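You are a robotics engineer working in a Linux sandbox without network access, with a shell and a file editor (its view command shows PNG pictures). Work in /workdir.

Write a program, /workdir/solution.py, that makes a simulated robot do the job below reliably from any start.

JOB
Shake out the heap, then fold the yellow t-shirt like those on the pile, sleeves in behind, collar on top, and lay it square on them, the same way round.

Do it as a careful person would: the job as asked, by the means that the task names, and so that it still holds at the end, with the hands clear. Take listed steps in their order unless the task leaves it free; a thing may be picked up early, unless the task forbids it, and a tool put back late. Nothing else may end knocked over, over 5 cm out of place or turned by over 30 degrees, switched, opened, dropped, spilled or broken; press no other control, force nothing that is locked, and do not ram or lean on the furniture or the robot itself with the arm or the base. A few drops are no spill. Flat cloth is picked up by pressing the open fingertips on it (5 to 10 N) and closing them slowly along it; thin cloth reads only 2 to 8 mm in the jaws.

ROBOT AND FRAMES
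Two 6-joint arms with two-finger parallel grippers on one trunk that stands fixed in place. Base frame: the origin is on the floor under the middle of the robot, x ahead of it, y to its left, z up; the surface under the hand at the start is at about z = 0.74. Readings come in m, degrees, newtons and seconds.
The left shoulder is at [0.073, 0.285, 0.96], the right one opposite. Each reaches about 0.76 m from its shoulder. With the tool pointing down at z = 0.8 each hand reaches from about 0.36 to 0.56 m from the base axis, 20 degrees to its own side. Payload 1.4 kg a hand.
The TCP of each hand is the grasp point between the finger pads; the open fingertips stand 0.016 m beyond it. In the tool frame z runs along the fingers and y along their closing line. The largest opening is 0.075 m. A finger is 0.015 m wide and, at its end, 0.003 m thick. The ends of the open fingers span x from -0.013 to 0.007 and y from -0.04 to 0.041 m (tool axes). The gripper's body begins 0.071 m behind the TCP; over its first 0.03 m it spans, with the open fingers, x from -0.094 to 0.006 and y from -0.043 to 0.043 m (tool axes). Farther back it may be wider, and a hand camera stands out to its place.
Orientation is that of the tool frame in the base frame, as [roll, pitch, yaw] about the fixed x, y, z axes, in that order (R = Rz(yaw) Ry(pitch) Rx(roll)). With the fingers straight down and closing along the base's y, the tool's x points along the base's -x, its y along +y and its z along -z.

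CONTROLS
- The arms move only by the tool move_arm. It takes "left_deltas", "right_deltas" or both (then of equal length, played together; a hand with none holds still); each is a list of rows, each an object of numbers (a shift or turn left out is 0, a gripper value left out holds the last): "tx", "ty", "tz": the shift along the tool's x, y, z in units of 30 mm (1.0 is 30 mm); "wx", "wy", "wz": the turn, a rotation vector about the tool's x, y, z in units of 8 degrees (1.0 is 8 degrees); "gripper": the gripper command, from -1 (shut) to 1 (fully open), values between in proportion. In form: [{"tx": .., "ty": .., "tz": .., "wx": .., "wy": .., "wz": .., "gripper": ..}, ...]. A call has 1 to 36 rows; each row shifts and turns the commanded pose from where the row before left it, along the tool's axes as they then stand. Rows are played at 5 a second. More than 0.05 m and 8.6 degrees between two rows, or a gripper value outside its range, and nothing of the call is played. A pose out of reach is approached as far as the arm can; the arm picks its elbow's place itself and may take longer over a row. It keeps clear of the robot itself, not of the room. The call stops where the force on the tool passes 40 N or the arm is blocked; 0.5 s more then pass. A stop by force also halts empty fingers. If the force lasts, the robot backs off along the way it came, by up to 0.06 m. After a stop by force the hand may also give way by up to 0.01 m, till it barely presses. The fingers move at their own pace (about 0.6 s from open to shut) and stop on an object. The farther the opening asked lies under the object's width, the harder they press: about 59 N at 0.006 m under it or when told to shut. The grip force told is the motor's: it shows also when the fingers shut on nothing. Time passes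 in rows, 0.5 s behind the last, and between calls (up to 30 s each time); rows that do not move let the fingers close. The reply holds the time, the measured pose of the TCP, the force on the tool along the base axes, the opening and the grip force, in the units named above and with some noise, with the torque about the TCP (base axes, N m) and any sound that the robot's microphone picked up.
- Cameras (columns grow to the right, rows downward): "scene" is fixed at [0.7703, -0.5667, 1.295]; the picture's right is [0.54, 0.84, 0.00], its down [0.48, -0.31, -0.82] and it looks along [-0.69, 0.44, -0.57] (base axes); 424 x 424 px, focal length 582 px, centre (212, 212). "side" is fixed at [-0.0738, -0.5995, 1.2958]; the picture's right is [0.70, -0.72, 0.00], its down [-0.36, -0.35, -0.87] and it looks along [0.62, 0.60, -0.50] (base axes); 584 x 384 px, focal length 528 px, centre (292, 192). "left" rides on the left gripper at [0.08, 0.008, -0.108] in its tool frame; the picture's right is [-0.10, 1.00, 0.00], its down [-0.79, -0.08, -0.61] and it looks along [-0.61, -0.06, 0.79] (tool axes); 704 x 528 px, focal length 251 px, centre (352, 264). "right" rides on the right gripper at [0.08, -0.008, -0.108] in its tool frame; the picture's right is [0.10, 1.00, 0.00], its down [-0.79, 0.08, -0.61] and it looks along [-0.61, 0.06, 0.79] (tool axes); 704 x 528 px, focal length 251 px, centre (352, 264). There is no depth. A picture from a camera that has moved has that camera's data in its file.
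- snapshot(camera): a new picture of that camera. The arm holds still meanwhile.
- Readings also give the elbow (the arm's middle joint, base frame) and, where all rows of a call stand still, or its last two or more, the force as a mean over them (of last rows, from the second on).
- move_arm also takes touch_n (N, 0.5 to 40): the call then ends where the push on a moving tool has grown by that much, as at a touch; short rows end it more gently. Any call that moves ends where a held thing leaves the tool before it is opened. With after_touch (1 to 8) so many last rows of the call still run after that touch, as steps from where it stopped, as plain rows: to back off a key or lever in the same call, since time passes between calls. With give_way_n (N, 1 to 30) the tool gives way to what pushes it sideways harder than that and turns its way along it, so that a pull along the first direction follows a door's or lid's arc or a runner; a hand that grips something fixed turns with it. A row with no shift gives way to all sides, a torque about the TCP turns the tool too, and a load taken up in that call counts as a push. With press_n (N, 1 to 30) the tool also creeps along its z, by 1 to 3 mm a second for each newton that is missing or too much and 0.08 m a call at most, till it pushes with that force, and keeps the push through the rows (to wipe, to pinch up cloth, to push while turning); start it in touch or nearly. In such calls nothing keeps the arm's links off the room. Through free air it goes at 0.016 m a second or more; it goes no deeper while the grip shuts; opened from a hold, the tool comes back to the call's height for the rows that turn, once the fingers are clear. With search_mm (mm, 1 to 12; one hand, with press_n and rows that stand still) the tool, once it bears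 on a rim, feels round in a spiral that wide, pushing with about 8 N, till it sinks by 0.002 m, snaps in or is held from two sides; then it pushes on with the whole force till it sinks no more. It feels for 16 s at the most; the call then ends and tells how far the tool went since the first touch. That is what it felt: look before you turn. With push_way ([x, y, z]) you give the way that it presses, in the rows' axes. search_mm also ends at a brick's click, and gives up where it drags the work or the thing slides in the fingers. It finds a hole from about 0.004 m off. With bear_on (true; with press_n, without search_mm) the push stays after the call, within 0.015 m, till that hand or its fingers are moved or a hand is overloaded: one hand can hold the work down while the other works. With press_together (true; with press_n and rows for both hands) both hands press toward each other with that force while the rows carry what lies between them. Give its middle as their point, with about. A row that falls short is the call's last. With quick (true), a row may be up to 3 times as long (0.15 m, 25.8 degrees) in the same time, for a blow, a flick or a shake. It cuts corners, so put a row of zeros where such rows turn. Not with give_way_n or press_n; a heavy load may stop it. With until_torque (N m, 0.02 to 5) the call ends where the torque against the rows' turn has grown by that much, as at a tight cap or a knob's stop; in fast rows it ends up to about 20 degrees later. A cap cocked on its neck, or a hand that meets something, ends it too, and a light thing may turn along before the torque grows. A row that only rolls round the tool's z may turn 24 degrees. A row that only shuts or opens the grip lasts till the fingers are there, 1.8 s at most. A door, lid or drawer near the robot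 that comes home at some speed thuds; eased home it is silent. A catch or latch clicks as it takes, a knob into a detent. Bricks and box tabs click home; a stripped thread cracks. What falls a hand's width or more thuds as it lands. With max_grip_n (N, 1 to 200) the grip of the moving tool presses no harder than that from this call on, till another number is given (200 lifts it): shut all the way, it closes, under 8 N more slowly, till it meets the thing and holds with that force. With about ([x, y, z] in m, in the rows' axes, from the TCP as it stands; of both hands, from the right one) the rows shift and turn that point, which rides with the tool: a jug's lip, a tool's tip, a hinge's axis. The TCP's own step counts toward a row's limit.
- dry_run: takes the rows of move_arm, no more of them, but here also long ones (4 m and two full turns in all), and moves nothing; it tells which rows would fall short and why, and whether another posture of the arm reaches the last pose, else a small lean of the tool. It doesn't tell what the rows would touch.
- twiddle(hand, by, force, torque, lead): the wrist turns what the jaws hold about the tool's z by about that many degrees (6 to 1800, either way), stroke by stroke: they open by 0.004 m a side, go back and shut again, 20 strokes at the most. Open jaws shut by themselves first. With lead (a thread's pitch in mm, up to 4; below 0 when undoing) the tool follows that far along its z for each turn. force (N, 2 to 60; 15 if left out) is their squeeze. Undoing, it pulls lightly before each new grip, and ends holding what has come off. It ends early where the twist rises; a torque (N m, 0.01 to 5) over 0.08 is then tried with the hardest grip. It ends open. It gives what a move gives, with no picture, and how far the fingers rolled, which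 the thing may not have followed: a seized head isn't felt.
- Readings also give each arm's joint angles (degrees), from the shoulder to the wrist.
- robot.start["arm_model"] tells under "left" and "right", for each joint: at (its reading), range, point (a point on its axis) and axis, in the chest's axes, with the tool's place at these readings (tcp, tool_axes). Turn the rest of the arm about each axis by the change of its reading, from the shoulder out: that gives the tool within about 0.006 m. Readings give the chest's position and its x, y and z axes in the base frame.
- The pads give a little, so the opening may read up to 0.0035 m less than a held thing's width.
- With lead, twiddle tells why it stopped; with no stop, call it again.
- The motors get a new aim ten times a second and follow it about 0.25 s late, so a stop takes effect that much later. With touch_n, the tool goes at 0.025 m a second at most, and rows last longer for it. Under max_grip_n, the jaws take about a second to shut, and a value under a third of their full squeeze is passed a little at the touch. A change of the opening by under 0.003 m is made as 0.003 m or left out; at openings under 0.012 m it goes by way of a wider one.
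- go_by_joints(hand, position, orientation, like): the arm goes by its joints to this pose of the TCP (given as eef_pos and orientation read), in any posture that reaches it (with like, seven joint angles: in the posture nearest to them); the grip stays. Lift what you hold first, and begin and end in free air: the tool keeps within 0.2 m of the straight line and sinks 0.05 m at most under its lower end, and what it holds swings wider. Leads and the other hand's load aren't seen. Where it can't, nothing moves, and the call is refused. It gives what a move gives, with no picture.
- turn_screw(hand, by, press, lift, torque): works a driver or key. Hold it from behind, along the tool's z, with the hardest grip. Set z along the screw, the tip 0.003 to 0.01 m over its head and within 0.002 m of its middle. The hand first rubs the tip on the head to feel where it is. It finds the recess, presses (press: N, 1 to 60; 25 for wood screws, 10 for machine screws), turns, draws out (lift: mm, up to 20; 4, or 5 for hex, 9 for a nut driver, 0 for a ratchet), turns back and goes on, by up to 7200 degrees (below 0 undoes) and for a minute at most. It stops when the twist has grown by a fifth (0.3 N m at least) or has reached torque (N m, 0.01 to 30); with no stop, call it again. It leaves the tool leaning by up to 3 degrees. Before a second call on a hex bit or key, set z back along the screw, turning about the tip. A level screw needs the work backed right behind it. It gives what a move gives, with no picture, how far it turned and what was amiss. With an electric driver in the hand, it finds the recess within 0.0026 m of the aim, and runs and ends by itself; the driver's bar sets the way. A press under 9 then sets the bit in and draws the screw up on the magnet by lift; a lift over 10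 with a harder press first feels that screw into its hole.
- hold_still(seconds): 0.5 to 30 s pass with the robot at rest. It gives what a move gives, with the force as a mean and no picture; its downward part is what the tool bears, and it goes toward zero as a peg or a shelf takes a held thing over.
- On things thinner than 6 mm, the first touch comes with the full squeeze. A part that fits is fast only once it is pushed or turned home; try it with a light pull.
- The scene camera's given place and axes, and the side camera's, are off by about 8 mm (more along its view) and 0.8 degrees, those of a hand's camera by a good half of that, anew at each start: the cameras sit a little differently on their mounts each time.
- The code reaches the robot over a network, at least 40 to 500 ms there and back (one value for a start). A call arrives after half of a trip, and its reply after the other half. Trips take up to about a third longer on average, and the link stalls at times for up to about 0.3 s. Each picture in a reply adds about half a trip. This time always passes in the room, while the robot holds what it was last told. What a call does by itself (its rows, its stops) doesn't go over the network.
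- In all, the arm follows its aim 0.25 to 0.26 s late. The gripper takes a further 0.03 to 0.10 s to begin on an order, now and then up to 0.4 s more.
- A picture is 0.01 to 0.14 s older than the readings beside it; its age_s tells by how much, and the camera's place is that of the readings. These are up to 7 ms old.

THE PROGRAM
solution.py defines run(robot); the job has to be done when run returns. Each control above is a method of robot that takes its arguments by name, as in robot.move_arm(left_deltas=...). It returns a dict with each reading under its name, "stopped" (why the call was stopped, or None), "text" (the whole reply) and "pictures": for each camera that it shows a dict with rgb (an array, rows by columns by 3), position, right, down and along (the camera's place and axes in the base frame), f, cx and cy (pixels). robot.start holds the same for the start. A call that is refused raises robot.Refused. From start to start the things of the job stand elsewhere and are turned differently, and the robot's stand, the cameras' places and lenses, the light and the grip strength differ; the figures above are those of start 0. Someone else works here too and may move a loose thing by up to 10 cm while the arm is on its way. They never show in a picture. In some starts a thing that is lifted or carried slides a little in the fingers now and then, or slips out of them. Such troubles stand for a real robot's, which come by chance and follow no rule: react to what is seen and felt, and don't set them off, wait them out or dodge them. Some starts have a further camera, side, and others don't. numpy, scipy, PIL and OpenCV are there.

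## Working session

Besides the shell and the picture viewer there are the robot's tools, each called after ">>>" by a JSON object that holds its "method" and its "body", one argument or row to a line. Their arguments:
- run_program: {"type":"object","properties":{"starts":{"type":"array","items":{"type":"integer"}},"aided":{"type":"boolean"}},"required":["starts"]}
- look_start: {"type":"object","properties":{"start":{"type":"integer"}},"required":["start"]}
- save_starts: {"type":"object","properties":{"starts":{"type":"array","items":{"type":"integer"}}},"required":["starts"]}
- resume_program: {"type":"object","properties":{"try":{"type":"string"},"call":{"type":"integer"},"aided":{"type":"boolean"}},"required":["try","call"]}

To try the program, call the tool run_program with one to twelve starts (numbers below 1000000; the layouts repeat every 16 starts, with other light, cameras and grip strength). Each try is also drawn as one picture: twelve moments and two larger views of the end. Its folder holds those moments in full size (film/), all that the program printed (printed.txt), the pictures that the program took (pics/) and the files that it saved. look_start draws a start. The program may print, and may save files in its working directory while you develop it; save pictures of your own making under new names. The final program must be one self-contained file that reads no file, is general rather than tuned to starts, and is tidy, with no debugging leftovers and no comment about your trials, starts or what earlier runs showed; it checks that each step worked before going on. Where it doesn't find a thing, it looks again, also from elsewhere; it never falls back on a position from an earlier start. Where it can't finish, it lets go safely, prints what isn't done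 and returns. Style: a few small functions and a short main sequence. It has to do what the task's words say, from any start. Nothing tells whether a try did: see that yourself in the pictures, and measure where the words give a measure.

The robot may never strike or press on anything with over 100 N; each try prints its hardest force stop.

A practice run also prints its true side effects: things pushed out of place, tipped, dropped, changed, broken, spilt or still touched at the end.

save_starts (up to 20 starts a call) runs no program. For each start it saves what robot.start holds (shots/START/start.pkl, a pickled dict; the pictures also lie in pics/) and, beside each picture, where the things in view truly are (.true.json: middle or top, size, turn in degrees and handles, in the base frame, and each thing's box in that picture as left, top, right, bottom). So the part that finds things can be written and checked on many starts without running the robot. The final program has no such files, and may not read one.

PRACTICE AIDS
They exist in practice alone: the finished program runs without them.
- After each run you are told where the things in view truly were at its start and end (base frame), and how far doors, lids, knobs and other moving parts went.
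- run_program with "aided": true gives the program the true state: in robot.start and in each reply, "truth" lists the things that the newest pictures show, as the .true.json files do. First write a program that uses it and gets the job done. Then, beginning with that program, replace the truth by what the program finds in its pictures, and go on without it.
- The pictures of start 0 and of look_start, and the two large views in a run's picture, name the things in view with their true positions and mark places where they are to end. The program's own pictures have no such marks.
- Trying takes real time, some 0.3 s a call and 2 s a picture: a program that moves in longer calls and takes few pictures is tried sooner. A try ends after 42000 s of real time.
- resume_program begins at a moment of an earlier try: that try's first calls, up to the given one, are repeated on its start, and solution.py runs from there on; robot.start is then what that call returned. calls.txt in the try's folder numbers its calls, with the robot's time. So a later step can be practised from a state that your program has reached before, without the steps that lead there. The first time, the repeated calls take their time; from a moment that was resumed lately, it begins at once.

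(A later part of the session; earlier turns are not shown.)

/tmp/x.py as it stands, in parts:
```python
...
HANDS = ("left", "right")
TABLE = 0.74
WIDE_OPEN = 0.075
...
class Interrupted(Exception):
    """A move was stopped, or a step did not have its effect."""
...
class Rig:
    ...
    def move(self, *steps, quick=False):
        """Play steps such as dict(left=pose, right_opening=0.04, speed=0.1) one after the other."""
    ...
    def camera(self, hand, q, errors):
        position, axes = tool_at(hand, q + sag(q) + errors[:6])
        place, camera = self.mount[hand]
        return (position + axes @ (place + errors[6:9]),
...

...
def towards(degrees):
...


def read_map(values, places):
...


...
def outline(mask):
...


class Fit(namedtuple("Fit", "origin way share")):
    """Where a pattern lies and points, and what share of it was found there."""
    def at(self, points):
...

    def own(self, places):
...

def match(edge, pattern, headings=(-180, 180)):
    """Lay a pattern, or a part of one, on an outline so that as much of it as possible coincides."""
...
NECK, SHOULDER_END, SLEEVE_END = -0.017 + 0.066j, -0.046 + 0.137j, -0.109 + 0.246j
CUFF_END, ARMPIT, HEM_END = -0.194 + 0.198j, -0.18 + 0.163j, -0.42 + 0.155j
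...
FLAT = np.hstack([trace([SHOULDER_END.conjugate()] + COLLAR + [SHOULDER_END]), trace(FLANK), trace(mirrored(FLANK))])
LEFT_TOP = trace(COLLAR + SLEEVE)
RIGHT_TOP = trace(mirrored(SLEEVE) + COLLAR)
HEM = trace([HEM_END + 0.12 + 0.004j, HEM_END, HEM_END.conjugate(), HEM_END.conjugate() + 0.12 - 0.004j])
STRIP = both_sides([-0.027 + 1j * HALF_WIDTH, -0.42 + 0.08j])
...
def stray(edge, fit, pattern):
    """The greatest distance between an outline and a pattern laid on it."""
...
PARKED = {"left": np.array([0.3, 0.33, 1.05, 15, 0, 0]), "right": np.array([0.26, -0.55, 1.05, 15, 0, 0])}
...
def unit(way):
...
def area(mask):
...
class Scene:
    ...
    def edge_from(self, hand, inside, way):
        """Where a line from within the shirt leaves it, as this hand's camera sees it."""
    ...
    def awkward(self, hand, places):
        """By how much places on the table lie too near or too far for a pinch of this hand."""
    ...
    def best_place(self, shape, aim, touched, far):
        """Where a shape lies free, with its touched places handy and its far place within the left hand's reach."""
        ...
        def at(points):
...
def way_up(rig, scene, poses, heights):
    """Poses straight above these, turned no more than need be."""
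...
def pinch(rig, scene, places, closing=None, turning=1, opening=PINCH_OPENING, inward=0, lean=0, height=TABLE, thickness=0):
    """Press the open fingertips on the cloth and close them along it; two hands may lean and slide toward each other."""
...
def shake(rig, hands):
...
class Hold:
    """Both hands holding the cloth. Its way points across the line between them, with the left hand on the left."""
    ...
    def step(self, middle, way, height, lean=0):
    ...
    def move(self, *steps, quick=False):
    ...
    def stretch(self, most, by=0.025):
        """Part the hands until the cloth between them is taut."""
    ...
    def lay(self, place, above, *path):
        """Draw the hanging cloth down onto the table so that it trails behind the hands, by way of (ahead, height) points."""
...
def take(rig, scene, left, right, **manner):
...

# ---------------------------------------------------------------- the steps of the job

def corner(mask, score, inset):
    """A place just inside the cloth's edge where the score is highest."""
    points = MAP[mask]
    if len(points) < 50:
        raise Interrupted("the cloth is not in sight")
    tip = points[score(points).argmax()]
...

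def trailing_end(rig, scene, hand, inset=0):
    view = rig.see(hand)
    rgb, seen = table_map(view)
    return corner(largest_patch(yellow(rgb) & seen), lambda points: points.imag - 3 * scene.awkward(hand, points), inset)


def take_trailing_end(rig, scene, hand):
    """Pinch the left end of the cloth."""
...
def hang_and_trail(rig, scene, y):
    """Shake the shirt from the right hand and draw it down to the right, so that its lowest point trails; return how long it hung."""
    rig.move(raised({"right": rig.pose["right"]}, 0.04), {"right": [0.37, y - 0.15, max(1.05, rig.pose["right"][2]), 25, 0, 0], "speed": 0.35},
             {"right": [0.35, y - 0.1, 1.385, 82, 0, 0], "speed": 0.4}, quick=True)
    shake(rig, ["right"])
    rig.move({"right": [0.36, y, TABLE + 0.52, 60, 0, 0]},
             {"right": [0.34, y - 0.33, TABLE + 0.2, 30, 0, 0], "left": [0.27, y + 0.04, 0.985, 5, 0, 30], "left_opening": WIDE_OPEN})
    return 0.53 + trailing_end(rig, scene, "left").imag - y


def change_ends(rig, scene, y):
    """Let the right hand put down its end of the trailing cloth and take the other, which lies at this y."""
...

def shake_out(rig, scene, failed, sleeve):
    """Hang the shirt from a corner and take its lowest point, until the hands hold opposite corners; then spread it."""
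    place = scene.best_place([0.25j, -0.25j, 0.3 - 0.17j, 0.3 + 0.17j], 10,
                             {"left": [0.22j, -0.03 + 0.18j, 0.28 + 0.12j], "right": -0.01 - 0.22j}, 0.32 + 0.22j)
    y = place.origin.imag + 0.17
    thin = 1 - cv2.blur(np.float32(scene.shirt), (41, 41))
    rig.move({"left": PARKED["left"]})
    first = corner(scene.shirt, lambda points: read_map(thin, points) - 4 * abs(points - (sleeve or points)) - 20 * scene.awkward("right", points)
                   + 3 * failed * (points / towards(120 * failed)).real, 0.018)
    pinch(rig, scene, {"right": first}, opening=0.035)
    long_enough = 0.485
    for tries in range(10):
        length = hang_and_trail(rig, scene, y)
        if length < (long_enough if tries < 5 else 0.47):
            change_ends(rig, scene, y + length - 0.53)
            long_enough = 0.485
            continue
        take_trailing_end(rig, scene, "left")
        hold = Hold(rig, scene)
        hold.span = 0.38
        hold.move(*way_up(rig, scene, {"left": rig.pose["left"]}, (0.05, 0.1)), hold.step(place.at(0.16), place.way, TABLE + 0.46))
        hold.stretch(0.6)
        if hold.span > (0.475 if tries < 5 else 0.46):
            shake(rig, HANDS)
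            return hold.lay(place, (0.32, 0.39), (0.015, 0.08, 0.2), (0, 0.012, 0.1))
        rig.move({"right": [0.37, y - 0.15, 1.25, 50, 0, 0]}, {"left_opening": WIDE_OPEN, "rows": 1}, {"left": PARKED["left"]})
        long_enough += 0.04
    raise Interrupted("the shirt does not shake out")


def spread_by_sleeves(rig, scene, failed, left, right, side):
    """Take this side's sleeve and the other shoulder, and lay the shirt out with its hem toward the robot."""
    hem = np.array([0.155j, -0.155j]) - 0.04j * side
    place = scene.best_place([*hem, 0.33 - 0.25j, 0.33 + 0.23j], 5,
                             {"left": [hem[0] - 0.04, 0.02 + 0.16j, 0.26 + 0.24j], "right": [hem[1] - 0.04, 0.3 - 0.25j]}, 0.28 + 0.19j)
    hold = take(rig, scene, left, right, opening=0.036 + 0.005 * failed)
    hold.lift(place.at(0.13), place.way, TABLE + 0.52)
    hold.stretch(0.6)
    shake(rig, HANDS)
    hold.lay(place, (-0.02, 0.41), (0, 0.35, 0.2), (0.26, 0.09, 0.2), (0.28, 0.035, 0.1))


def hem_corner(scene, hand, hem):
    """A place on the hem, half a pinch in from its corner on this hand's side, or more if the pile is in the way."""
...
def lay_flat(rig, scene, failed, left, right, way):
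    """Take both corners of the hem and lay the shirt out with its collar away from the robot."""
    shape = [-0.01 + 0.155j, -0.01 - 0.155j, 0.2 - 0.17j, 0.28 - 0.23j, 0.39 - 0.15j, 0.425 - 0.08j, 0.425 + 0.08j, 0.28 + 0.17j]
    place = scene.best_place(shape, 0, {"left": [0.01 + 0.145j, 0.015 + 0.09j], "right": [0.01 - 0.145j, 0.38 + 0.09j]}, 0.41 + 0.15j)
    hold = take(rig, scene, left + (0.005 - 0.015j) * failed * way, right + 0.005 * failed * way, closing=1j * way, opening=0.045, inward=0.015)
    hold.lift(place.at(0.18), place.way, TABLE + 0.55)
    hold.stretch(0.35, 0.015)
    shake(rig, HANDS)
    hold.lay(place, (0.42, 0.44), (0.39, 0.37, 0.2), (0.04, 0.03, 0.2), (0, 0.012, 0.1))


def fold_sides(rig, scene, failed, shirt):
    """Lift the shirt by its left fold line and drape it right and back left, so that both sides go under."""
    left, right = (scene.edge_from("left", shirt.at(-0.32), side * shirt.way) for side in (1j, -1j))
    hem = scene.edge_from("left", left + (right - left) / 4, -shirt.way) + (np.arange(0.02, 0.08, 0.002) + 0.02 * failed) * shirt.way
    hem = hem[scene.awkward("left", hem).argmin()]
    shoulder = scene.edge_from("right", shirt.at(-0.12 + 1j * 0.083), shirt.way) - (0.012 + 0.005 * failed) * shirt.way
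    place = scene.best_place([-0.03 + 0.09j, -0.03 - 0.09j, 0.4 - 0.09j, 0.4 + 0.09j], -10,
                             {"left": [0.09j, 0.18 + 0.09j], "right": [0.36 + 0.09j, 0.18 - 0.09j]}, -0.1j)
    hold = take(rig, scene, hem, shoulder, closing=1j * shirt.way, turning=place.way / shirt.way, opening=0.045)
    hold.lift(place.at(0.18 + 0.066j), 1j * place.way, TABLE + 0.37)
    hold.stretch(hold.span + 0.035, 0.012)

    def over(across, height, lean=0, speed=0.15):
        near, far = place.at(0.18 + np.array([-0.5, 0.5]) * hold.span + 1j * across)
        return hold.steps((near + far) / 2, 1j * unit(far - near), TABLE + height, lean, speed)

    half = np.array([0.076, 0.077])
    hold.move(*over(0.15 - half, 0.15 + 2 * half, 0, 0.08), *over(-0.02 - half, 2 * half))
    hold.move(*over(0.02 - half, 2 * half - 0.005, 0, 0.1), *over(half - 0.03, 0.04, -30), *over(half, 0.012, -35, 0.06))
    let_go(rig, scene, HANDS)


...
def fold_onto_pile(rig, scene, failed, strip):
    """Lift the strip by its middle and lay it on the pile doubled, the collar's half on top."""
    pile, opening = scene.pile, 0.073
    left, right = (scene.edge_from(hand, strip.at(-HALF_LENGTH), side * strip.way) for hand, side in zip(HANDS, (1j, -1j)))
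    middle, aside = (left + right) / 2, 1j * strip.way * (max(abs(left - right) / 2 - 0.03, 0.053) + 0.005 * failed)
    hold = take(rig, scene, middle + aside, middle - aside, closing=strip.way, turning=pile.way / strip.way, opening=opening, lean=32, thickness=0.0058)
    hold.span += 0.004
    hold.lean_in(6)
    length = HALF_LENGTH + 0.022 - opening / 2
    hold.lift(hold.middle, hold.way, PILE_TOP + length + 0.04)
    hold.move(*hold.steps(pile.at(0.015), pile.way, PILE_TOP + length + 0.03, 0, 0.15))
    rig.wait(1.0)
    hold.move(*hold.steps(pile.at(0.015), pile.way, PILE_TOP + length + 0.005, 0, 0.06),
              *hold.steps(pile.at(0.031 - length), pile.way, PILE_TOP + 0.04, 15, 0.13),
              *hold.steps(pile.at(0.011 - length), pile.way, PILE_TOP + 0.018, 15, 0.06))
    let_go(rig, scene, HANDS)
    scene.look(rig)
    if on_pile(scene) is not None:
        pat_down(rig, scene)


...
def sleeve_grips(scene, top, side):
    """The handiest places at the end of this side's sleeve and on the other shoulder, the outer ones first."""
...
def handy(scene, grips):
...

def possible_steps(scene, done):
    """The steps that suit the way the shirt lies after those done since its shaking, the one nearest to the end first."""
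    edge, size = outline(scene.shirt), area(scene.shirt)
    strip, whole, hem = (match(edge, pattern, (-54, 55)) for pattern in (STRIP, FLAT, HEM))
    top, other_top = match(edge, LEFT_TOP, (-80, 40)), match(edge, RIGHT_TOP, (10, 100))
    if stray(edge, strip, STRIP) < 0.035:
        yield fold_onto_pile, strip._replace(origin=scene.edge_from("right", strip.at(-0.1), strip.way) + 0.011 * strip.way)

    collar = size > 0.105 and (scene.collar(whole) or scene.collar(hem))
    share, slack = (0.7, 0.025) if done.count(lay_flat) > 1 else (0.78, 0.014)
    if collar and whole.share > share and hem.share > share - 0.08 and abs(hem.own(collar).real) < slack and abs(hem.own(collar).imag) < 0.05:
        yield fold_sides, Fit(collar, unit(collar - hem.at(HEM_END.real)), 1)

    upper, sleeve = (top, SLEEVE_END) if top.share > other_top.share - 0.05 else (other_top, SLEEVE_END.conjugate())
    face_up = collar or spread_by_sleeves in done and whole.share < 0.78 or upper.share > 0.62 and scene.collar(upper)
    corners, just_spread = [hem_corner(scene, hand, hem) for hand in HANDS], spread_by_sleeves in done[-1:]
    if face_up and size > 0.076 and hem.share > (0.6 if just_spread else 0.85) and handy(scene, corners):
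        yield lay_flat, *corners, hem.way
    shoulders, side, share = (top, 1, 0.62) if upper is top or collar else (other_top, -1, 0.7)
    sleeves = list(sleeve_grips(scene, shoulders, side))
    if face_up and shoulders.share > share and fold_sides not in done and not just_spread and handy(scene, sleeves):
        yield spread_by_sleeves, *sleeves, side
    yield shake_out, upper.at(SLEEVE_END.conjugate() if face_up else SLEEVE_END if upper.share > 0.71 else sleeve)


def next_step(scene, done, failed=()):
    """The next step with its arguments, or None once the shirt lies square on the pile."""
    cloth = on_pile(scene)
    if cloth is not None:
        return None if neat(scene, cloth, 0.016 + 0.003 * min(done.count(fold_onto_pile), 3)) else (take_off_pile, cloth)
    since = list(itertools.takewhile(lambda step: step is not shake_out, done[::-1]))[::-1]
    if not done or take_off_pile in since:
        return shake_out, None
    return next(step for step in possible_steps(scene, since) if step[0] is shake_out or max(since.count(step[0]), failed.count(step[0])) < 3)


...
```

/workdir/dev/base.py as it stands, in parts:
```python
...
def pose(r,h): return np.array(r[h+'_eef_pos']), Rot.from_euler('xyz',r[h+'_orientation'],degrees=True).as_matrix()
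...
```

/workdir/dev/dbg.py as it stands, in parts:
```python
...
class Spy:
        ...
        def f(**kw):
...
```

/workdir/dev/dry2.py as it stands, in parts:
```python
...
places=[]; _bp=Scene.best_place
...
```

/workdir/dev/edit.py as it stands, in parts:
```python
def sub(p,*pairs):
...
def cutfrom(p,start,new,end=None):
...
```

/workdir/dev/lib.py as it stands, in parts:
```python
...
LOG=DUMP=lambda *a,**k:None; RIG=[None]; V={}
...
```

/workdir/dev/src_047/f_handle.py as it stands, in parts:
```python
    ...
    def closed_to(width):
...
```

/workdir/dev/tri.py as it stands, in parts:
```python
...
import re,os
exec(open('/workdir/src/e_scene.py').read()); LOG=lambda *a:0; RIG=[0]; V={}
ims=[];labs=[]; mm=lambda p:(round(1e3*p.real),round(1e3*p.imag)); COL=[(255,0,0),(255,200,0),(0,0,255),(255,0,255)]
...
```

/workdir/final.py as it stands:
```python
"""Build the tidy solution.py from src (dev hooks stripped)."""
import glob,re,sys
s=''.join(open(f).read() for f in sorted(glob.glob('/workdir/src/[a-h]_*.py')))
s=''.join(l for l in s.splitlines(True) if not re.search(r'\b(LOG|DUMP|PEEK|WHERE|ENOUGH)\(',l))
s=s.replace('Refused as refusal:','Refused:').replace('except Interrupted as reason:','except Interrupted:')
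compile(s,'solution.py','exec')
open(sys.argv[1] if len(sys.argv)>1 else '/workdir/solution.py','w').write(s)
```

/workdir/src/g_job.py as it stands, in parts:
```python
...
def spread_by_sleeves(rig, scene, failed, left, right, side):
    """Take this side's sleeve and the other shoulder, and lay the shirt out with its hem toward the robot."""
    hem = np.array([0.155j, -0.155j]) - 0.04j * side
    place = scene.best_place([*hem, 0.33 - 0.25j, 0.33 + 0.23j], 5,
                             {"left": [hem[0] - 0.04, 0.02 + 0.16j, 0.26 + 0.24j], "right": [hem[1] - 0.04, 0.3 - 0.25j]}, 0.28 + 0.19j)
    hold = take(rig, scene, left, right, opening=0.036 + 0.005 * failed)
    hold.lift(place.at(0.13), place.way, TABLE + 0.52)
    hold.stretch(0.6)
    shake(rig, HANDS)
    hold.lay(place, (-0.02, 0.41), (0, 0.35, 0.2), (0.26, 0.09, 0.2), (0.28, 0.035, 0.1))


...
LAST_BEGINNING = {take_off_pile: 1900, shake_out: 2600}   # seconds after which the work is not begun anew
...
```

```bash
cd /workdir; cat > /tmp/e.py <<'E'
exec(open('dev/edit.py').read())
g='src/g_job.py'
cutfrom(g,'def shake_out(','''def take_first_corner(rig, scene, failed, near):
    """Pinch a narrow part of the cloth with the right hand, near a given place if there is one; after a failure, elsewhere."""
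    narrow = 1 - cv2.blur(np.float32(scene.shirt), (41, 41))

    def score(points):
        return (read_map(narrow, points) - 4 * abs(points - (near or points)) - 20 * scene.awkward("right", points)
                + 3 * failed * (points / towards(120 * failed)).real)

    rig.move({"left": PARKED["left"]})
    pinch(rig, scene, {"right": corner(scene.shirt, score, 0.018)}, opening=0.035)


def take_both_ends(rig, scene, place):
    """Let the left hand take the trailing end, and stretch the shirt between the hands."""
    take_trailing_end(rig, scene, "left")
    hold = Hold(rig, scene)
    hold.span = 0.38
    hold.move(*way_up(rig, scene, {"left": rig.pose["left"]}, (0.05, 0.1)), hold.step(place.at(0.16), place.way, TABLE + 0.46))
    hold.stretch(0.6)
    return hold


def shake_out(rig, scene, failed, sleeve):
    """Hang the shirt from a corner and take its lowest point, until the hands hold opposite corners; then spread it."""
    place = scene.best_place([0.25j, -0.25j, 0.3 - 0.17j, 0.3 + 0.17j], 10,
                             {"left": [0.22j, -0.03 + 0.18j, 0.28 + 0.12j], "right": -0.01 - 0.22j}, 0.32 + 0.22j)
    y, long_enough = place.origin.imag + 0.17, DIAGONAL
    take_first_corner(rig, scene, failed, sleeve)
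    for strict in [True] * 5 + [False] * 5:
        length = hang_and_trail(rig, scene, y)
        LOG(rig, 'length', round(length, 3))
        if length < (long_enough if strict else DIAGONAL - 0.015):
            change_ends(rig, scene, y + length - HANGING_HEIGHT)
            long_enough = DIAGONAL
            continue
        hold = take_both_ends(rig, scene, place)
        if hold.span > DIAGONAL - (0.01 if strict else 0.025):
            shake(rig, HANDS)
            return hold.lay(place, (0.32, 0.39), (0.015, 0.08, 0.2), (0, 0.012, 0.1))
        rig.move({"right": [0.37, y - 0.15, 1.25, 50, 0, 0]}, {"left_opening": WIDE_OPEN, "rows": 1}, {"left": PARKED["left"]})
        long_enough += 0.04
    raise Interrupted("the shirt does not shake out")


''','def spread_by_sleeves(')
sub(g,'''# ---------------------------------------------------------------- the steps of the job

''','''# ---------------------------------------------------------------- the steps of the job
# Each step is told how often it has just failed, and then pinches at a somewhat different place.

DIAGONAL, HANGING_HEIGHT = 0.485, 0.53


''',
'return 0.53 + trailing_end','return HANGING_HEIGHT + trailing_end',
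'''def trailing_end(rig, scene, hand, inset=0):
''','''def trailing_end(rig, scene, hand, inset=0):
    """The left end of the cloth, in a new picture of this hand's camera."""
''',
'''[0.36, y, TABLE + 0.52, 60, 0, 0]''','''[0.36, y, TABLE + HANGING_HEIGHT - 0.01, 60, 0, 0]''',
'''    place = scene.best_place(shape, 0, {"left": [0.01 + 0.145j, 0.015 + 0.09j], "right": [0.01 - 0.145j, 0.38 + 0.09j]}, 0.41 + 0.15j)
    hold = take(rig, scene, left + (0.005 - 0.015j) * failed * way, right + 0.005 * failed * way, closing=1j * way, opening=0.045, inward=0.015)
''','''    place = scene.best_place(shape, 0, {"left": [0.01 + 0.145j, 0.015 + 0.09j], "right": [0.01 - 0.145j, 0.38 + 0.09j]}, 0.41 + 0.15j)
    hold = take(rig, scene, left + (0.005 - 0.015j) * failed * way, right + 0.005 * failed * way,
                closing=1j * way, opening=0.045, inward=0.015)
''',
'''turning=pile.way / strip.way, opening=opening, lean=32''','''turning=pile.way / strip.way,
                opening=opening, lean=32''',
'shirt.at(-0.12 + 1j * 0.083)','shirt.at(-0.12 + 0.083j)')
cutfrom(g,'def possible_steps(','''def lies_flat(whole, hem, collar, lenient):
    """Whether both sides and the hem lie straight, with the collar at its full distance from the hem."""
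    share, slack = (0.7, 0.025) if lenient else (0.78, 0.014)
    off = hem.own(collar)
    return whole.share > share and hem.share > share - 0.08 and abs(off.real) < slack and abs(off.imag) < 0.05


def possible_steps(scene, done):
    """The steps that suit the way the shirt lies after those done since its shaking, the one nearest to the end first."""
    edge, size = outline(scene.shirt), area(scene.shirt)
    strip, whole, hem = (match(edge, pattern, (-54, 55)) for pattern in (STRIP, FLAT, HEM))
    left_top, right_top = match(edge, LEFT_TOP, (-80, 40)), match(edge, RIGHT_TOP, (10, 100))
    LOG(RIG[0], 'area %.3f' % area(scene.shirt), *('%s %.2f %d' % (n, f.share, np.angle(f.way, deg=True)) for n, f in dict(whole=whole, near=hem, far=strip, top=left_top, other=right_top).items()), 'stray %.3f' % stray(edge, strip, STRIP))
    if stray(edge, strip, STRIP) < 0.035:
        yield fold_onto_pile, strip._replace(origin=scene.edge_from("right", strip.at(-0.1), strip.way) + 0.011 * strip.way)

    collar = size > 0.105 and (scene.collar(whole) or scene.collar(hem))
    if collar and lies_flat(whole, hem, collar, done.count(lay_flat) > 1):
        yield fold_sides, Fit(collar, unit(collar - hem.at(HEM_END.real)), 1)

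    top, sleeve = (left_top, SLEEVE_END) if left_top.share > right_top.share - 0.05 else (right_top, SLEEVE_END.conjugate())
    face_up = collar or (spread_by_sleeves in done and whole.share < 0.78) or (top.share > 0.62 and scene.collar(top))
    corners, just_spread = [hem_corner(scene, hand, hem) for hand in HANDS], spread_by_sleeves in done[-1:]
    if face_up and size > 0.076 and hem.share > (0.6 if just_spread else 0.85) and handy(scene, corners):
        yield lay_flat, *corners, hem.way

    shoulders, side, least_share = (left_top, 1, 0.62) if top is left_top or collar else (right_top, -1, 0.7)
    grips = list(sleeve_grips(scene, shoulders, side))
    if face_up and shoulders.share > least_share and fold_sides not in done and not just_spread and handy(scene, grips):
        yield spread_by_sleeves, *grips, side

    # Hung from the sleeve that is on the right when its front is up, the shirt comes to lie front up.
    yield shake_out, top.at(SLEEVE_END.conjugate() if face_up else SLEEVE_END if top.share > 0.71 else sleeve)


''','def next_step(')
sub(g,'''    return next(step for step in possible_steps(scene, since) if step[0] is shake_out or max(since.count(step[0]), failed.count(step[0])) < 3)''',
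'''    return next(step for step in possible_steps(scene, since)
                if step[0] is shake_out or max(since.count(step[0]), failed.count(step[0])) < 3)''')
E
cd dev; python3 t3.py 046 047 > /tmp/before.txt; cd ..; python3 /tmp/e.py; cd dev; python3 t3.py 046 047 > /tmp/after.txt; diff /tmp/before.txt /tmp/after.txt && echo same; cd ..; python3 final.py /tmp/x.py; sed -n '/the steps of the job/,$p' /tmp/x.py | sed -n '185,330p'; awk 'length>135' /tmp/x.py
```

```text
same
def take_off_pile(rig, scene, failed, cloth):
    """Lift a badly laid shirt off the pile by its thickest part, to begin anew."""
    pinch(rig, scene, {"left": MAP.flat[distance_to(cloth).argmin()]}, height=PILE_TOP + 0.012 - 0.003 * failed)
    rig.move(raised({"left": rig.pose["left"]}, 0.15))
    put_down(rig, scene)


# ---------------------------------------------------------------- choosing the next step

LAST_BEGINNING = {take_off_pile: 1900, shake_out: 2600}   # seconds after which the work is not begun anew


def on_pile(scene):
    """The map of the shirt if it lies on the pile, else None."""
    cloth = largest_patch(yellow(scene.at_height(PILE_TOP + 0.012)))
    if area(cloth & (scene.to_pile > 0.07)) < 0.003 < area(cloth):
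        return cloth


def neat(scene, cloth, leeway):
    """Whether the shirt has the pile's edges and size, with nothing sticking out and the collar's front in the middle."""
    edge = scene.pile.own(outline(cloth)[0]) + HALF_LENGTH / 2
    beyond = np.array([[edge.real.max(), edge.imag.max()], [-edge.real.min(), -edge.imag.min()]]) - PILE_SIZE / 2
    body = cv2.morphologyEx(np.uint8(cloth), cv2.MORPH_OPEN, disc(0.04)) > 0
    uncovered = pink(scene.at_height(PILE_TOP - 0.007)) & (scene.to_pile < 0.15)
    darkness, centre = neckline(scene.at_height(PILE_TOP + 0.025), scene.pile)
    off_middle = abs(scene.pile.own(centre).imag - scene.pile.own(MAP[cloth].mean()).imag)
    worst = max(abs(beyond).max(), abs(beyond.sum(0)).max(), off_middle, stray(outline(cloth), scene.pile, FOLDED) - 0.006)
    return worst < leeway and distance_to(body)[cloth].max() < 0.015 and area(uncovered) < 0.002 and darkness > 0.037


def sleeve_grips(scene, top, side):
    """The handiest places at the end of this side's sleeve and on the other shoulder, the outer ones first."""
    cuff, shoulder = np.linspace(SLEEVE_END, CUFF_END, 6) - 0.005 - 0.016j, np.linspace(SHOULDER_END, NECK, 6)[:4] - 0.017
    for hand, line in zip(HANDS, (cuff, shoulder.conj()) if side > 0 else (shoulder, cuff.conj())):
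        places = np.array([scene.on_cloth(place) for place in top.at(line)])
        yield places[np.maximum(scene.awkward(hand, places) + 0.002 * np.arange(len(places)), 0.015).argmin()]


def handy(scene, grips):
    return all(scene.awkward(hand, place) < 0.05 for hand, place in zip(HANDS, grips))


def lies_flat(whole, hem, collar, lenient):
    """Whether both sides and the hem lie straight, with the collar at its full distance from the hem."""
    share, slack = (0.7, 0.025) if lenient else (0.78, 0.014)
    off = hem.own(collar)
    return whole.share > share and hem.share > share - 0.08 and abs(off.real) < slack and abs(off.imag) < 0.05


def possible_steps(scene, done):
    """The steps that suit the way the shirt lies after those done since its shaking, the one nearest to the end first."""
    edge, size = outline(scene.shirt), area(scene.shirt)
    strip, whole, hem = (match(edge, pattern, (-54, 55)) for pattern in (STRIP, FLAT, HEM))
    left_top, right_top = match(edge, LEFT_TOP, (-80, 40)), match(edge, RIGHT_TOP, (10, 100))
    if stray(edge, strip, STRIP) < 0.035:
        yield fold_onto_pile, strip._replace(origin=scene.edge_from("right", strip.at(-0.1), strip.way) + 0.011 * strip.way)

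    collar = size > 0.105 and (scene.collar(whole) or scene.collar(hem))
    if collar and lies_flat(whole, hem, collar, done.count(lay_flat) > 1):
        yield fold_sides, Fit(collar, unit(collar - hem.at(HEM_END.real)), 1)

    top, sleeve = (left_top, SLEEVE_END) if left_top.share > right_top.share - 0.05 else (right_top, SLEEVE_END.conjugate())
    face_up = collar or (spread_by_sleeves in done and whole.share < 0.78) or (top.share > 0.62 and scene.collar(top))
    corners, just_spread = [hem_corner(scene, hand, hem) for hand in HANDS], spread_by_sleeves in done[-1:]
    if face_up and size > 0.076 and hem.share > (0.6 if just_spread else 0.85) and handy(scene, corners):
        yield lay_flat, *corners, hem.way

    shoulders, side, least_share = (left_top, 1, 0.62) if top is left_top or collar else (right_top, -1, 0.7)
    grips = list(sleeve_grips(scene, shoulders, side))
    if face_up and shoulders.share > least_share and fold_sides not in done and not just_spread and handy(scene, grips):
        yield spread_by_sleeves, *grips, side

    # Hung from the sleeve that is on the right when its front is up, the shirt comes to lie front up.
    yield shake_out, top.at(SLEEVE_END.conjugate() if face_up else SLEEVE_END if top.share > 0.71 else sleeve)


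def next_step(scene, done, failed=()):
    """The next step with its arguments, or None once the shirt lies square on the pile."""
    cloth = on_pile(scene)
    if cloth is not None:
        return None if neat(scene, cloth, 0.016 + 0.003 * min(done.count(fold_onto_pile), 3)) else (take_off_pile, cloth)
    since = list(itertools.takewhile(lambda step: step is not shake_out, done[::-1]))[::-1]
    if not done or take_off_pile in since:
        return shake_out, None
    return next(step for step in possible_steps(scene, since)
                if step[0] is shake_out or max(since.count(step[0]), failed.count(step[0])) < 3)


def work(rig, scene):
    """Look, do the step that suits what is seen, and look again; return whether the shirt ends square on the pile."""
    done, failed = [], []
    while len(failed) < 9:
        step = [None]
        try:
            if failed:
                put_down(rig, scene)
            scene.look(rig)
            step = next_step(scene, done, failed)
            if step is None or rig.reading["t"] > LAST_BEGINNING.get(step[0], 3000):
                return step is None
            step[0](rig, scene, failed.count(step[0]) % 3, *step[1:])
            done, failed = done + [step[0]], []
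        except Interrupted:
            failed.append(step[0])
    return False


def run(robot):
    rig, scene = Rig(robot), Scene()
    try:
        calibrate(rig)
        if work(rig, scene):
            return
        put_down(rig, scene)
    except (Interrupted, robot.Refused) as reason:
        print("Stopped:", reason)
        robot.move_arm(**{hand + "_deltas": [{"gripper": 1.0}] for hand in HANDS})
    print("Not done: the yellow t-shirt does not lie neatly folded on the pile.")
    beam = np.linalg.norm(np.maximum([ahead, abs(y) - 0.44, above], 0), axis=0) + np.minimum(np.maximum(ahead, above), 0) * (abs(y) < 0.44)
    tips = {hand: np.array([place.real, place.imag, z]) for (hand, place), z in zip(places.items(), np.broadcast_to(height, len(places)))}
        rig.move(*map(closed_to, [0.035, opening] if again else []), *map(closed_to, np.linspace(opening, 0.013, round(opening / 0.01))),
    rig.move(*travel(rig, scene, top, opening), *way_down, {**{hand: pushed_down(hand, poses[hand], 0.009) for hand in places}, "rows": 2})
        self.move(*(step for ahead, height, speed in path for step in self.steps(place.at(ahead), place.way, TABLE + height, 20 - 45 * height, speed)))
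        rig.move({hand: [*rig.pose[hand][:2], TABLE + 0.5, 50, 0, 0]}, {hand: [free.real + 0.03, free.imag - 0.06, TABLE + 0.5, 60, 0, 0]},
    rig.move(raised({"right": rig.pose["right"]}, 0.04), {"right": [0.37, y - 0.15, max(1.05, rig.pose["right"][2]), 25, 0, 0], "speed": 0.35},
                             {"left": [hem[0] - 0.04, 0.02 + 0.16j, 0.26 + 0.24j], "right": [hem[1] - 0.04, 0.3 - 0.25j]}, 0.28 + 0.19j)
```

```bash
cd /workdir; cat > /tmp/e.py <<'E'
exec(open('dev/edit.py').read())
sub('src/e_scene.py','''    beam = np.linalg.norm(np.maximum([ahead, abs(y) - 0.44, above], 0), axis=0) + np.minimum(np.maximum(ahead, above), 0) * (abs(y) < 0.44)
''','''    within = np.minimum(np.maximum(ahead, above), 0) * (abs(y) < 0.44)
    beam = np.linalg.norm(np.maximum([ahead, abs(y) - 0.44, above], 0), axis=0) + within
''','''    tips = {hand: np.array([place.real, place.imag, z]) for (hand, place), z in zip(places.items(), np.broadcast_to(height, len(places)))}
''','''    heights = np.broadcast_to(height, len(places))
    tips = {hand: np.array([place.real, place.imag, z]) for (hand, place), z in zip(places.items(), heights)}
''')
sub('src/f_handle.py','''if again else []), *map(closed_to, np.linspace(opening, 0.013, round(opening / 0.01))),
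                 {**closed_to(0)''','''if again else []),
                 *map(closed_to, np.linspace(opening, 0.013, round(opening / 0.01))), {**closed_to(0)''',
'''*way_down, {**{hand: pushed_down''','''*way_down,
             {**{hand: pushed_down''',
'''for ahead, height, speed in path for step''','''for ahead, height, speed in path
                    for step''',
'''TABLE + 0.5, 50, 0, 0]}, {hand''','''TABLE + 0.5, 50, 0, 0]},
                 {hand''')
sub('src/g_job.py','''0.04), {"right": [0.37, y - 0.15, max''','''0.04),
             {"right": [0.37, y - 0.15, max''',
'''    place = scene.best_place([*hem, 0.33 - 0.25j, 0.33 + 0.23j], 5,
                             {"left": [hem[0] - 0.04, 0.02 + 0.16j, 0.26 + 0.24j], "right": [hem[1] - 0.04, 0.3 - 0.25j]}, 0.28 + 0.19j)
''','''    touched = {"left": [hem[0] - 0.04, 0.02 + 0.16j, 0.26 + 0.24j], "right": [hem[1] - 0.04, 0.3 - 0.25j]}
    place = scene.best_place([*hem, 0.33 - 0.25j, 0.33 + 0.23j], 5, touched, 0.28 + 0.19j)
''',
'''LAST_BEGINNING = {take_off_pile: 1900, shake_out: 2600}   # seconds after which the work is not begun anew
''','''PATIENCE, TIME_NEEDED = 3000, {take_off_pile: 1100, shake_out: 400}   # seconds for the whole job, and from these steps on
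''',
'''rig.reading["t"] > LAST_BEGINNING.get(step[0], 3000)''','''rig.reading["t"] + TIME_NEEDED.get(step[0], 0) > PATIENCE''')
E
python3 /tmp/e.py; ./mk.sh exp10; f(){ ls runs/04[67]_start$1/d$2_after*.pkl; }; python3 dev/dry2.py -s $(f 66 03) $(f 66 04) $(f 66 05) $(f 66 06) $(f 64 04) $(f 72 08) $(f 74 05) | sed 's/area.*stray [0-9.]*//; s/neckline \[[^]]*\]//g' | cut -c1-260; python3 final.py; python3 - <<'E'
import ast,builtins,symtable
s=open('/workdir/solution.py').read(); g={}; exec(compile(s,'s','exec'),g)
def walk(t):
    for y in t.get_symbols():
        if y.is_global() and y.is_referenced() and y.get_name() not in g and not hasattr(builtins,y.get_name()): print('undefined',t.get_name(),y.get_name())
        if t.get_type()=='function' and y.is_local() and not y.is_referenced() and not any(y.get_name() in c.get_identifiers() for c in t.get_children()): print('unused',t.get_name(),y.get_name())
    for c in t.get_children(): walk(c)
walk(symtable.symtable(s,'s','exec'))
import re
print([n for n in g if len(re.findall(r'\b%s\b'%n,s))<2 and n[0]!='_'])
E
wc -l solution.py
```

```text
047 66/d03 sleeves   cost 0.006  
047 66/d04 flat  cost 0.011  
047 66/d05 sides   cost 0.004 (0.011, 'room0-2', 'call', 11, [0.21, -0.17, 0.76, 20.47, -30.3, 93.52], [0.62, -0.21, 0.76, 29.4, -12.29, -22.17]) 
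047 66/d06 pile    
047 64/d04 shake   cost 0.013  
047 72/d08 shake   cost 0.020  
047 74/d05 sleeves   cost 0.042  
undefined top part
unused genexpr .0
unused genexpr .0
unused genexpr .0
unused raised by
unused genexpr .0
unused move parts
unused move first
unused genexpr .0
unused genexpr .0
unused fit_errors marks
unused fit_errors pairs
unused genexpr .0
unused genexpr k
unused genexpr .0
unused genexpr _
unused largest_patch _
unused match refine
unused at_height height
unused genexpr .0
unused genexpr _
unused genexpr .0
unused genexpr .0
unused strain x
unused strain y
unused genexpr .0
unused postures wanted
unused travel opening
unused tightness part
unused tightness poses
unused openings width
unused genexpr .0
unused genexpr .0
unused genexpr .0
unused steps lean
unused steps leaning
unused genexpr .0
unused genexpr .0
unused genexpr .0
unused genexpr .0
unused genexpr .0
unused genexpr .0
[]
1160 solution.py
```

>>> {"method": "run_program", "body": {
  "starts": [76,77,78,79,80,81,82,83,84,85,86,87]
}}

```text
start 76: the program ran to its end; ended at 919 s after 366 calls; force stops 0; side effects: none; picture: runs/048_start76/film.png
truly, at the start (base frame, m): yellow t-shirt middle [0.334, -0.311, 0.772], its own corners (two of the hem, then the upper outer ends) [[0.33, -0.232, 0.741], [0.338, -0.304, 0.741], [0.236, -0.36, 0.741], [0.411, -0.256, 0.741]], the middle of its top edge [0.312, -0.395, 0.745], 20% lying open; folded pink t-shirt middle [0.32, 0.077, 0.771], turned -108.0 degrees; folded blue t-shirt middle [0.329, 0.079, 0.75], turned -111.0 degrees; mini blender base middle [0.539, -0.553, 0.782], turned -90.0 degrees
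truly, at the end (base frame, m): yellow t-shirt middle [0.306, 0.078, 0.794], its own corners (two of the hem, then the upper outer ends) [[0.391, 0.104, 0.797], [0.38, 0.016, 0.783], [0.362, 0.102, 0.789], [0.347, 0.02, 0.8]], the middle of its top edge [0.409, 0.025, 0.783], 27% lying open; folded pink t-shirt middle [0.32, 0.077, 0.771], turned -108.0 degrees; folded blue t-shirt middle [0.329, 0.079, 0.75], turned -111.0 degrees

start 77: the program ran to its end; ended at 500 s after 204 calls; force stops 0; side effects: none; picture: runs/048_start77/film.png
truly, at the start (base frame, m): yellow t-shirt middle [0.312, -0.208, 0.774], its own corners (two of the hem, then the upper outer ends) [[0.268, -0.201, 0.741], [0.318, -0.181, 0.742], [0.428, -0.198, 0.741], [0.272, -0.266, 0.741]], the middle of its top edge [0.342, -0.208, 0.796], 18% lying open; folded pink t-shirt middle [0.361, 0.183, 0.771], turned -85.0 degrees; folded blue t-shirt middle [0.373, 0.191, 0.75], turned -88.0 degrees; mini blender base middle [0.539, -0.453, 0.782], turned -90.0 degrees; hair towel middle [0.502, -0.661, 0.761], its own corners [[0.578, -0.585, 0.743], [0.51, -0.642, 0.743], [0.364, -0.607, 0.778], [0.466, -0.784, 0.746]], 28% lying open
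truly, at the end (base frame, m): yellow t-shirt middle [0.353, 0.185, 0.795], its own corners (two of the hem, then the upper outer ends) [[0.45, 0.264, 0.786], [0.448, 0.151, 0.791], [0.389, 0.196, 0.787], [0.385, 0.153, 0.797]], the middle of its top edge [0.464, 0.185, 0.783], 28% lying open; folded pink t-shirt middle [0.361, 0.183, 0.771], turned -85.0 degrees; folded blue t-shirt middle [0.373, 0.191, 0.75], turned -88.0 degrees; mini blender base middle [0.539, -0.453, 0.782], turned -90.0 degrees

start 78: the program ran to its end; ended at 939 s after 359 calls; force stops 0; side effects: none; picture: runs/048_start78/film.png
truly, at the start (base frame, m): yellow t-shirt middle [0.366, -0.355, 0.772], its own corners (two of the hem, then the upper outer ends) [[0.37, -0.434, 0.741], [0.362, -0.362, 0.741], [0.464, -0.305, 0.741], [0.289, -0.41, 0.741]], the middle of its top edge [0.388, -0.271, 0.745], 21% lying open; folded pink t-shirt middle [0.361, 0.026, 0.771], turned -105.0 degrees; folded blue t-shirt middle [0.371, 0.026, 0.75], turned -107.0 degrees
truly, at the end (base frame, m): yellow t-shirt middle [0.349, 0.028, 0.795], its own corners (two of the hem, then the upper outer ends) [[0.431, 0.078, 0.794], [0.442, -0.023, 0.786], [0.407, 0.05, 0.787], [0.376, -0.039, 0.797]], the middle of its top edge [0.449, -0.009, 0.783], 27% lying open; folded pink t-shirt middle [0.361, 0.026, 0.771], turned -105.0 degrees; folded blue t-shirt middle [0.371, 0.026, 0.75], turned -107.0 degrees

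start 79: the program ran to its end; ended at 2580 s after 1003 calls; force stops 0; side effects: none; picture: runs/048_start79/film.png
truly, at the start (base frame, m): yellow t-shirt middle [0.312, -0.308, 0.774], its own corners (two of the hem, then the upper outer ends) [[0.268, -0.301, 0.741], [0.318, -0.281, 0.742], [0.428, -0.299, 0.741], [0.272, -0.366, 0.741]], the middle of its top edge [0.342, -0.309, 0.796], 18% lying open; folded pink t-shirt middle [0.328, 0.091, 0.771], turned -103.0 degrees; folded blue t-shirt middle [0.338, 0.09, 0.75], turned -106.0 degrees; mini blender base middle [0.539, -0.553, 0.782], turned -90.0 degrees; leaflet middle [0.724, -0.518, 0.873], turned -90.0 degrees
truly, at the end (base frame, m): yellow t-shirt middle [0.327, 0.095, 0.796], its own corners (two of the hem, then the upper outer ends) [[0.448, 0.125, 0.791], [0.413, 0.054, 0.797], [0.371, 0.123, 0.794], [0.336, 0.028, 0.81]], the middle of its top edge [0.412, 0.018, 0.788], 26% lying open; folded pink t-shirt middle [0.329, 0.099, 0.771], turned -107.0 degrees; folded blue t-shirt middle [0.339, 0.092, 0.75], turned -107.0 degrees; mini blender base middle [0.539, -0.553, 0.782], turned -90.0 degrees
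Not done: the yellow t-shirt does not lie neatly folded on the pile.

start 80: the program ran to its end; ended at 698 s after 259 calls; force stops 0; side effects: none; picture: runs/048_start80/film.png
truly, at the start (base frame, m): yellow t-shirt middle [0.434, -0.311, 0.772], its own corners (two of the hem, then the upper outer ends) [[0.43, -0.232, 0.741], [0.438, -0.304, 0.741], [0.336, -0.36, 0.741], [0.511, -0.256, 0.741]], the middle of its top edge [0.412, -0.395, 0.745], 20% lying open; folded pink t-shirt middle [0.438, 0.077, 0.771], turned -69.0 degrees; folded blue t-shirt middle [0.446, 0.086, 0.75], turned -72.0 degrees
truly, at the end (base frame, m): yellow t-shirt middle [0.425, 0.072, 0.796], its own corners (two of the hem, then the upper outer ends) [[0.455, 0.154, 0.791], [0.5, 0.056, 0.787], [0.434, 0.114, 0.799], [0.486, 0.061, 0.802]], the middle of its top edge [0.536, 0.101, 0.783], 29% lying open; folded pink t-shirt middle [0.438, 0.077, 0.771], turned -69.0 degrees; folded blue t-shirt middle [0.446, 0.086, 0.75], turned -72.0 degrees

start 81: the program ran to its end; ended at 568 s after 218 calls; force stops 0; side effects: none; picture: runs/048_start81/film.png
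truly, at the start (base frame, m): yellow t-shirt middle [0.334, -0.211, 0.772], its own corners (two of the hem, then the upper outer ends) [[0.33, -0.132, 0.741], [0.338, -0.204, 0.741], [0.236, -0.26, 0.741], [0.411, -0.156, 0.741]], the middle of its top edge [0.312, -0.295, 0.745], 20% lying open; folded pink t-shirt middle [0.327, 0.176, 0.771], turned -118.0 degrees; folded blue t-shirt middle [0.336, 0.18, 0.75], turned -121.0 degrees; mini blender base middle [0.539, -0.453, 0.782], turned -90.0 degrees; hair towel middle [0.502, -0.661, 0.761], its own corners [[0.578, -0.585, 0.743], [0.51, -0.642, 0.743], [0.363, -0.607, 0.778], [0.466, -0.784, 0.746]], 28% lying open; leaflet middle [0.724, -0.418, 0.873], turned -90.0 degrees
truly, at the end (base frame, m): yellow t-shirt middle [0.322, 0.188, 0.794], its own corners (two of the hem, then the upper outer ends) [[0.406, 0.2, 0.79], [0.383, 0.102, 0.791], [0.357, 0.184, 0.786], [0.399, 0.146, 0.783]], the middle of its top edge [0.417, 0.121, 0.783], 30% lying open; folded pink t-shirt middle [0.327, 0.176, 0.771], turned -118.0 degrees; folded blue t-shirt middle [0.336, 0.18, 0.75], turned -121.0 degrees; mini blender base middle [0.539, -0.453, 0.782], turned -90.0 degrees

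start 82: the program ran to its end; ended at 837 s after 336 calls; force stops 0; side effects: none; picture: runs/048_start82/film.png
truly, at the start (base frame, m): yellow t-shirt middle [0.362, -0.358, 0.774], its own corners (two of the hem, then the upper outer ends) [[0.318, -0.351, 0.741], [0.368, -0.331, 0.742], [0.478, -0.348, 0.741], [0.322, -0.416, 0.741]], the middle of its top edge [0.392, -0.358, 0.796], 18% lying open; folded pink t-shirt middle [0.338, 0.029, 0.771], turned -109.0 degrees; folded blue t-shirt middle [0.347, 0.031, 0.75], turned -112.0 degrees
truly, at the end (base frame, m): yellow t-shirt middle [0.319, 0.033, 0.796], its own corners (two of the hem, then the upper outer ends) [[0.429, 0.051, 0.787], [0.375, -0.002, 0.79], [0.359, -0.001, 0.791], [0.364, -0.013, 0.806]], the middle of its top edge [0.424, -0.005, 0.783], 27% lying open; folded pink t-shirt middle [0.338, 0.029, 0.771], turned -109.0 degrees; folded blue t-shirt middle [0.347, 0.031, 0.75], turned -112.0 degrees

start 83: the program ran to its end; ended at 1052 s after 434 calls; force stops 0; side effects: none; picture: runs/048_start83/film.png
truly, at the start (base frame, m): yellow t-shirt middle [0.384, -0.311, 0.772], its own corners (two of the hem, then the upper outer ends) [[0.38, -0.232, 0.741], [0.388, -0.304, 0.741], [0.286, -0.36, 0.741], [0.461, -0.256, 0.741]], the middle of its top edge [0.362, -0.395, 0.745], 20% lying open; folded pink t-shirt middle [0.329, 0.084, 0.771], turned -102.0 degrees; folded blue t-shirt middle [0.339, 0.082, 0.75], turned -104.0 degrees; mini blender base middle [0.589, -0.553, 0.782], turned -90.0 degrees
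truly, at the end (base frame, m): yellow t-shirt middle [0.318, 0.08, 0.795], its own corners (two of the hem, then the upper outer ends) [[0.442, 0.094, 0.787], [0.407, 0.039, 0.789], [0.373, 0.111, 0.791], [0.354, 0.031, 0.798]], the middle of its top edge [0.42, 0.074, 0.796], 26% lying open; folded pink t-shirt middle [0.329, 0.084, 0.771], turned -102.0 degrees; folded blue t-shirt middle [0.339, 0.082, 0.75], turned -104.0 degrees

start 84: the program ran to its end; ended at 946 s after 388 calls; force stops 0; side effects: none; picture: runs/048_start84/film.png
truly, at the start (base frame, m): yellow t-shirt middle [0.362, -0.358, 0.774], its own corners (two of the hem, then the upper outer ends) [[0.318, -0.351, 0.741], [0.368, -0.331, 0.742], [0.478, -0.348, 0.741], [0.322, -0.416, 0.741]], the middle of its top edge [0.392, -0.358, 0.796], 18% lying open; folded pink t-shirt middle [0.341, 0.037, 0.771], turned -106.0 degrees; folded blue t-shirt middle [0.351, 0.037, 0.75], turned -109.0 degrees; mini blender base middle [0.589, -0.603, 0.782], turned -90.0 degrees
truly, at the end (base frame, m): yellow t-shirt middle [0.335, 0.043, 0.794], its own corners (two of the hem, then the upper outer ends) [[0.439, 0.068, 0.792], [0.42, -0.03, 0.799], [0.373, 0.043, 0.787], [0.387, 0.004, 0.798]], the middle of its top edge [0.439, 0.008, 0.79], 28% lying open; folded pink t-shirt middle [0.341, 0.037, 0.771], turned -106.0 degrees; folded blue t-shirt middle [0.351, 0.037, 0.75], turned -109.0 degrees

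start 85: the program ran to its end; ended at 2282 s after 879 calls; force stops 0; side effects: none; picture: runs/048_start85/film.png
truly, at the start (base frame, m): yellow t-shirt middle [0.312, -0.308, 0.774], its own corners (two of the hem, then the upper outer ends) [[0.268, -0.301, 0.741], [0.318, -0.281, 0.742], [0.428, -0.298, 0.741], [0.272, -0.366, 0.741]], the middle of its top edge [0.342, -0.308, 0.796], 18% lying open; folded pink t-shirt middle [0.381, 0.074, 0.771], turned -94.0 degrees; folded blue t-shirt middle [0.39, 0.073, 0.75], turned -96.0 degrees; mini blender base middle [0.539, -0.553, 0.782], turned -90.0 degrees
truly, at the end (base frame, m): yellow t-shirt middle [0.374, 0.084, 0.794], its own corners (two of the hem, then the upper outer ends) [[0.469, 0.152, 0.79], [0.45, 0.063, 0.807], [0.413, 0.13, 0.787], [0.449, 0.085, 0.806]], the middle of its top edge [0.475, 0.053, 0.79], 27% lying open; folded pink t-shirt middle [0.38, 0.075, 0.771], turned -93.0 degrees; folded blue t-shirt middle [0.39, 0.074, 0.75], turned -96.0 degrees; mini blender base middle [0.539, -0.553, 0.782], turned -90.0 degrees
Not done: the yellow t-shirt does not lie neatly folded on the pile.

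start 86: the program ran to its end; ended at 451 s after 159 calls; force stops 0; side effects: none; picture: runs/048_start86/film.png
truly, at the start (base frame, m): yellow t-shirt middle [0.366, -0.305, 0.772], its own corners (two of the hem, then the upper outer ends) [[0.37, -0.384, 0.741], [0.362, -0.312, 0.741], [0.464, -0.255, 0.741], [0.289, -0.36, 0.741]], the middle of its top edge [0.388, -0.221, 0.745], 21% lying open; folded pink t-shirt middle [0.34, 0.098, 0.771], turned -97.0 degrees; folded blue t-shirt middle [0.35, 0.094, 0.75], turned -100.0 degrees
truly, at the end (base frame, m): yellow t-shirt middle [0.327, 0.095, 0.796], its own corners (two of the hem, then the upper outer ends) [[0.432, 0.168, 0.787], [0.407, 0.061, 0.795], [0.367, 0.133, 0.797], [0.362, 0.046, 0.803]], the middle of its top edge [0.435, 0.073, 0.783], 28% lying open; folded pink t-shirt middle [0.34, 0.098, 0.771], turned -97.0 degrees; folded blue t-shirt middle [0.35, 0.094, 0.75], turned -100.0 degrees

start 87: the program ran to its end; ended at 598 s after 253 calls; force stops 0; side effects: none; picture: runs/048_start87/film.png
truly, at the start (base frame, m): yellow t-shirt middle [0.334, -0.311, 0.772], its own corners (two of the hem, then the upper outer ends) [[0.33, -0.232, 0.741], [0.338, -0.304, 0.741], [0.236, -0.36, 0.741], [0.411, -0.256, 0.741]], the middle of its top edge [0.312, -0.395, 0.745], 20% lying open; folded pink t-shirt middle [0.296, 0.096, 0.771], turned -79.0 degrees; folded blue t-shirt middle [0.306, 0.108, 0.75], turned -81.0 degrees; mini blender base middle [0.539, -0.553, 0.782], turned -90.0 degrees; leaflet middle [0.724, -0.518, 0.873], turned -90.0 degrees
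truly, at the end (base frame, m): yellow t-shirt middle [0.279, 0.096, 0.795], its own corners (two of the hem, then the upper outer ends) [[0.359, 0.174, 0.788], [0.372, 0.09, 0.789], [0.292, 0.136, 0.797], [0.333, 0.086, 0.795]], the middle of its top edge [0.39, 0.104, 0.783], 27% lying open; folded pink t-shirt middle [0.296, 0.096, 0.771], turned -79.0 degrees; folded blue t-shirt middle [0.306, 0.108, 0.75], turned -81.0 degrees
```

```bash
cd /workdir; cp solution.py dev/solution_048.py; cp -r src dev/src_048; ls runs/048_start79 runs/048_start79/film; for k in 76 77 78 79 80 81 82 83 84 85 86 87; do echo $k $(ls runs/048_start$k/pics/*.png | wc -l) $(grep -c snapshot runs/048_start$k/calls.txt) $(ls runs/048_start$k/pics/*.png | tail -3 | xargs -n1 basename); done; cat runs/048_start79/pics/020_*.json; grep -v -E "s (snapshot|move_arm)$" runs/048_start79/calls.txt | head -30
```

```text
runs/048_start79:
calls.txt
film
film.png
pics
printed.txt
solution.py

runs/048_start79/film:
00_0s.png
01_57s.png
02_130s.png
03_221s.png
04_364s.png
05_563s.png
06_872s.png
07_1084s.png
08_1351s.png
09_1665s.png
10_2167s.png
11_2580s.png
76 81 77 412_left.png 413_right.png 415_left.png
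77 53 49 239_left.png 240_right.png 242_left.png
78 80 76 405_left.png 406_right.png 408_left.png
79 184 180 982_right.png 984_left.png 999_left.png
80 62 58 301_left.png 302_right.png 304_left.png
81 53 49 255_left.png 256_right.png 259_left.png
82 74 70 382_left.png 383_right.png 385_left.png
83 88 84 484_left.png 485_right.png 487_left.png
84 84 80 438_left.png 439_right.png 441_left.png
85 158 154 942_left.png 943_right.png 945_left.png
86 46 42 193_left.png 194_right.png 196_left.png
87 60 56 292_left.png 293_right.png 296_left.png
496 1223.8 s hold_still
977 2516.4 s hold_stillcat: 'runs/048_start79/pics/020_*.json': No such file or directory
```

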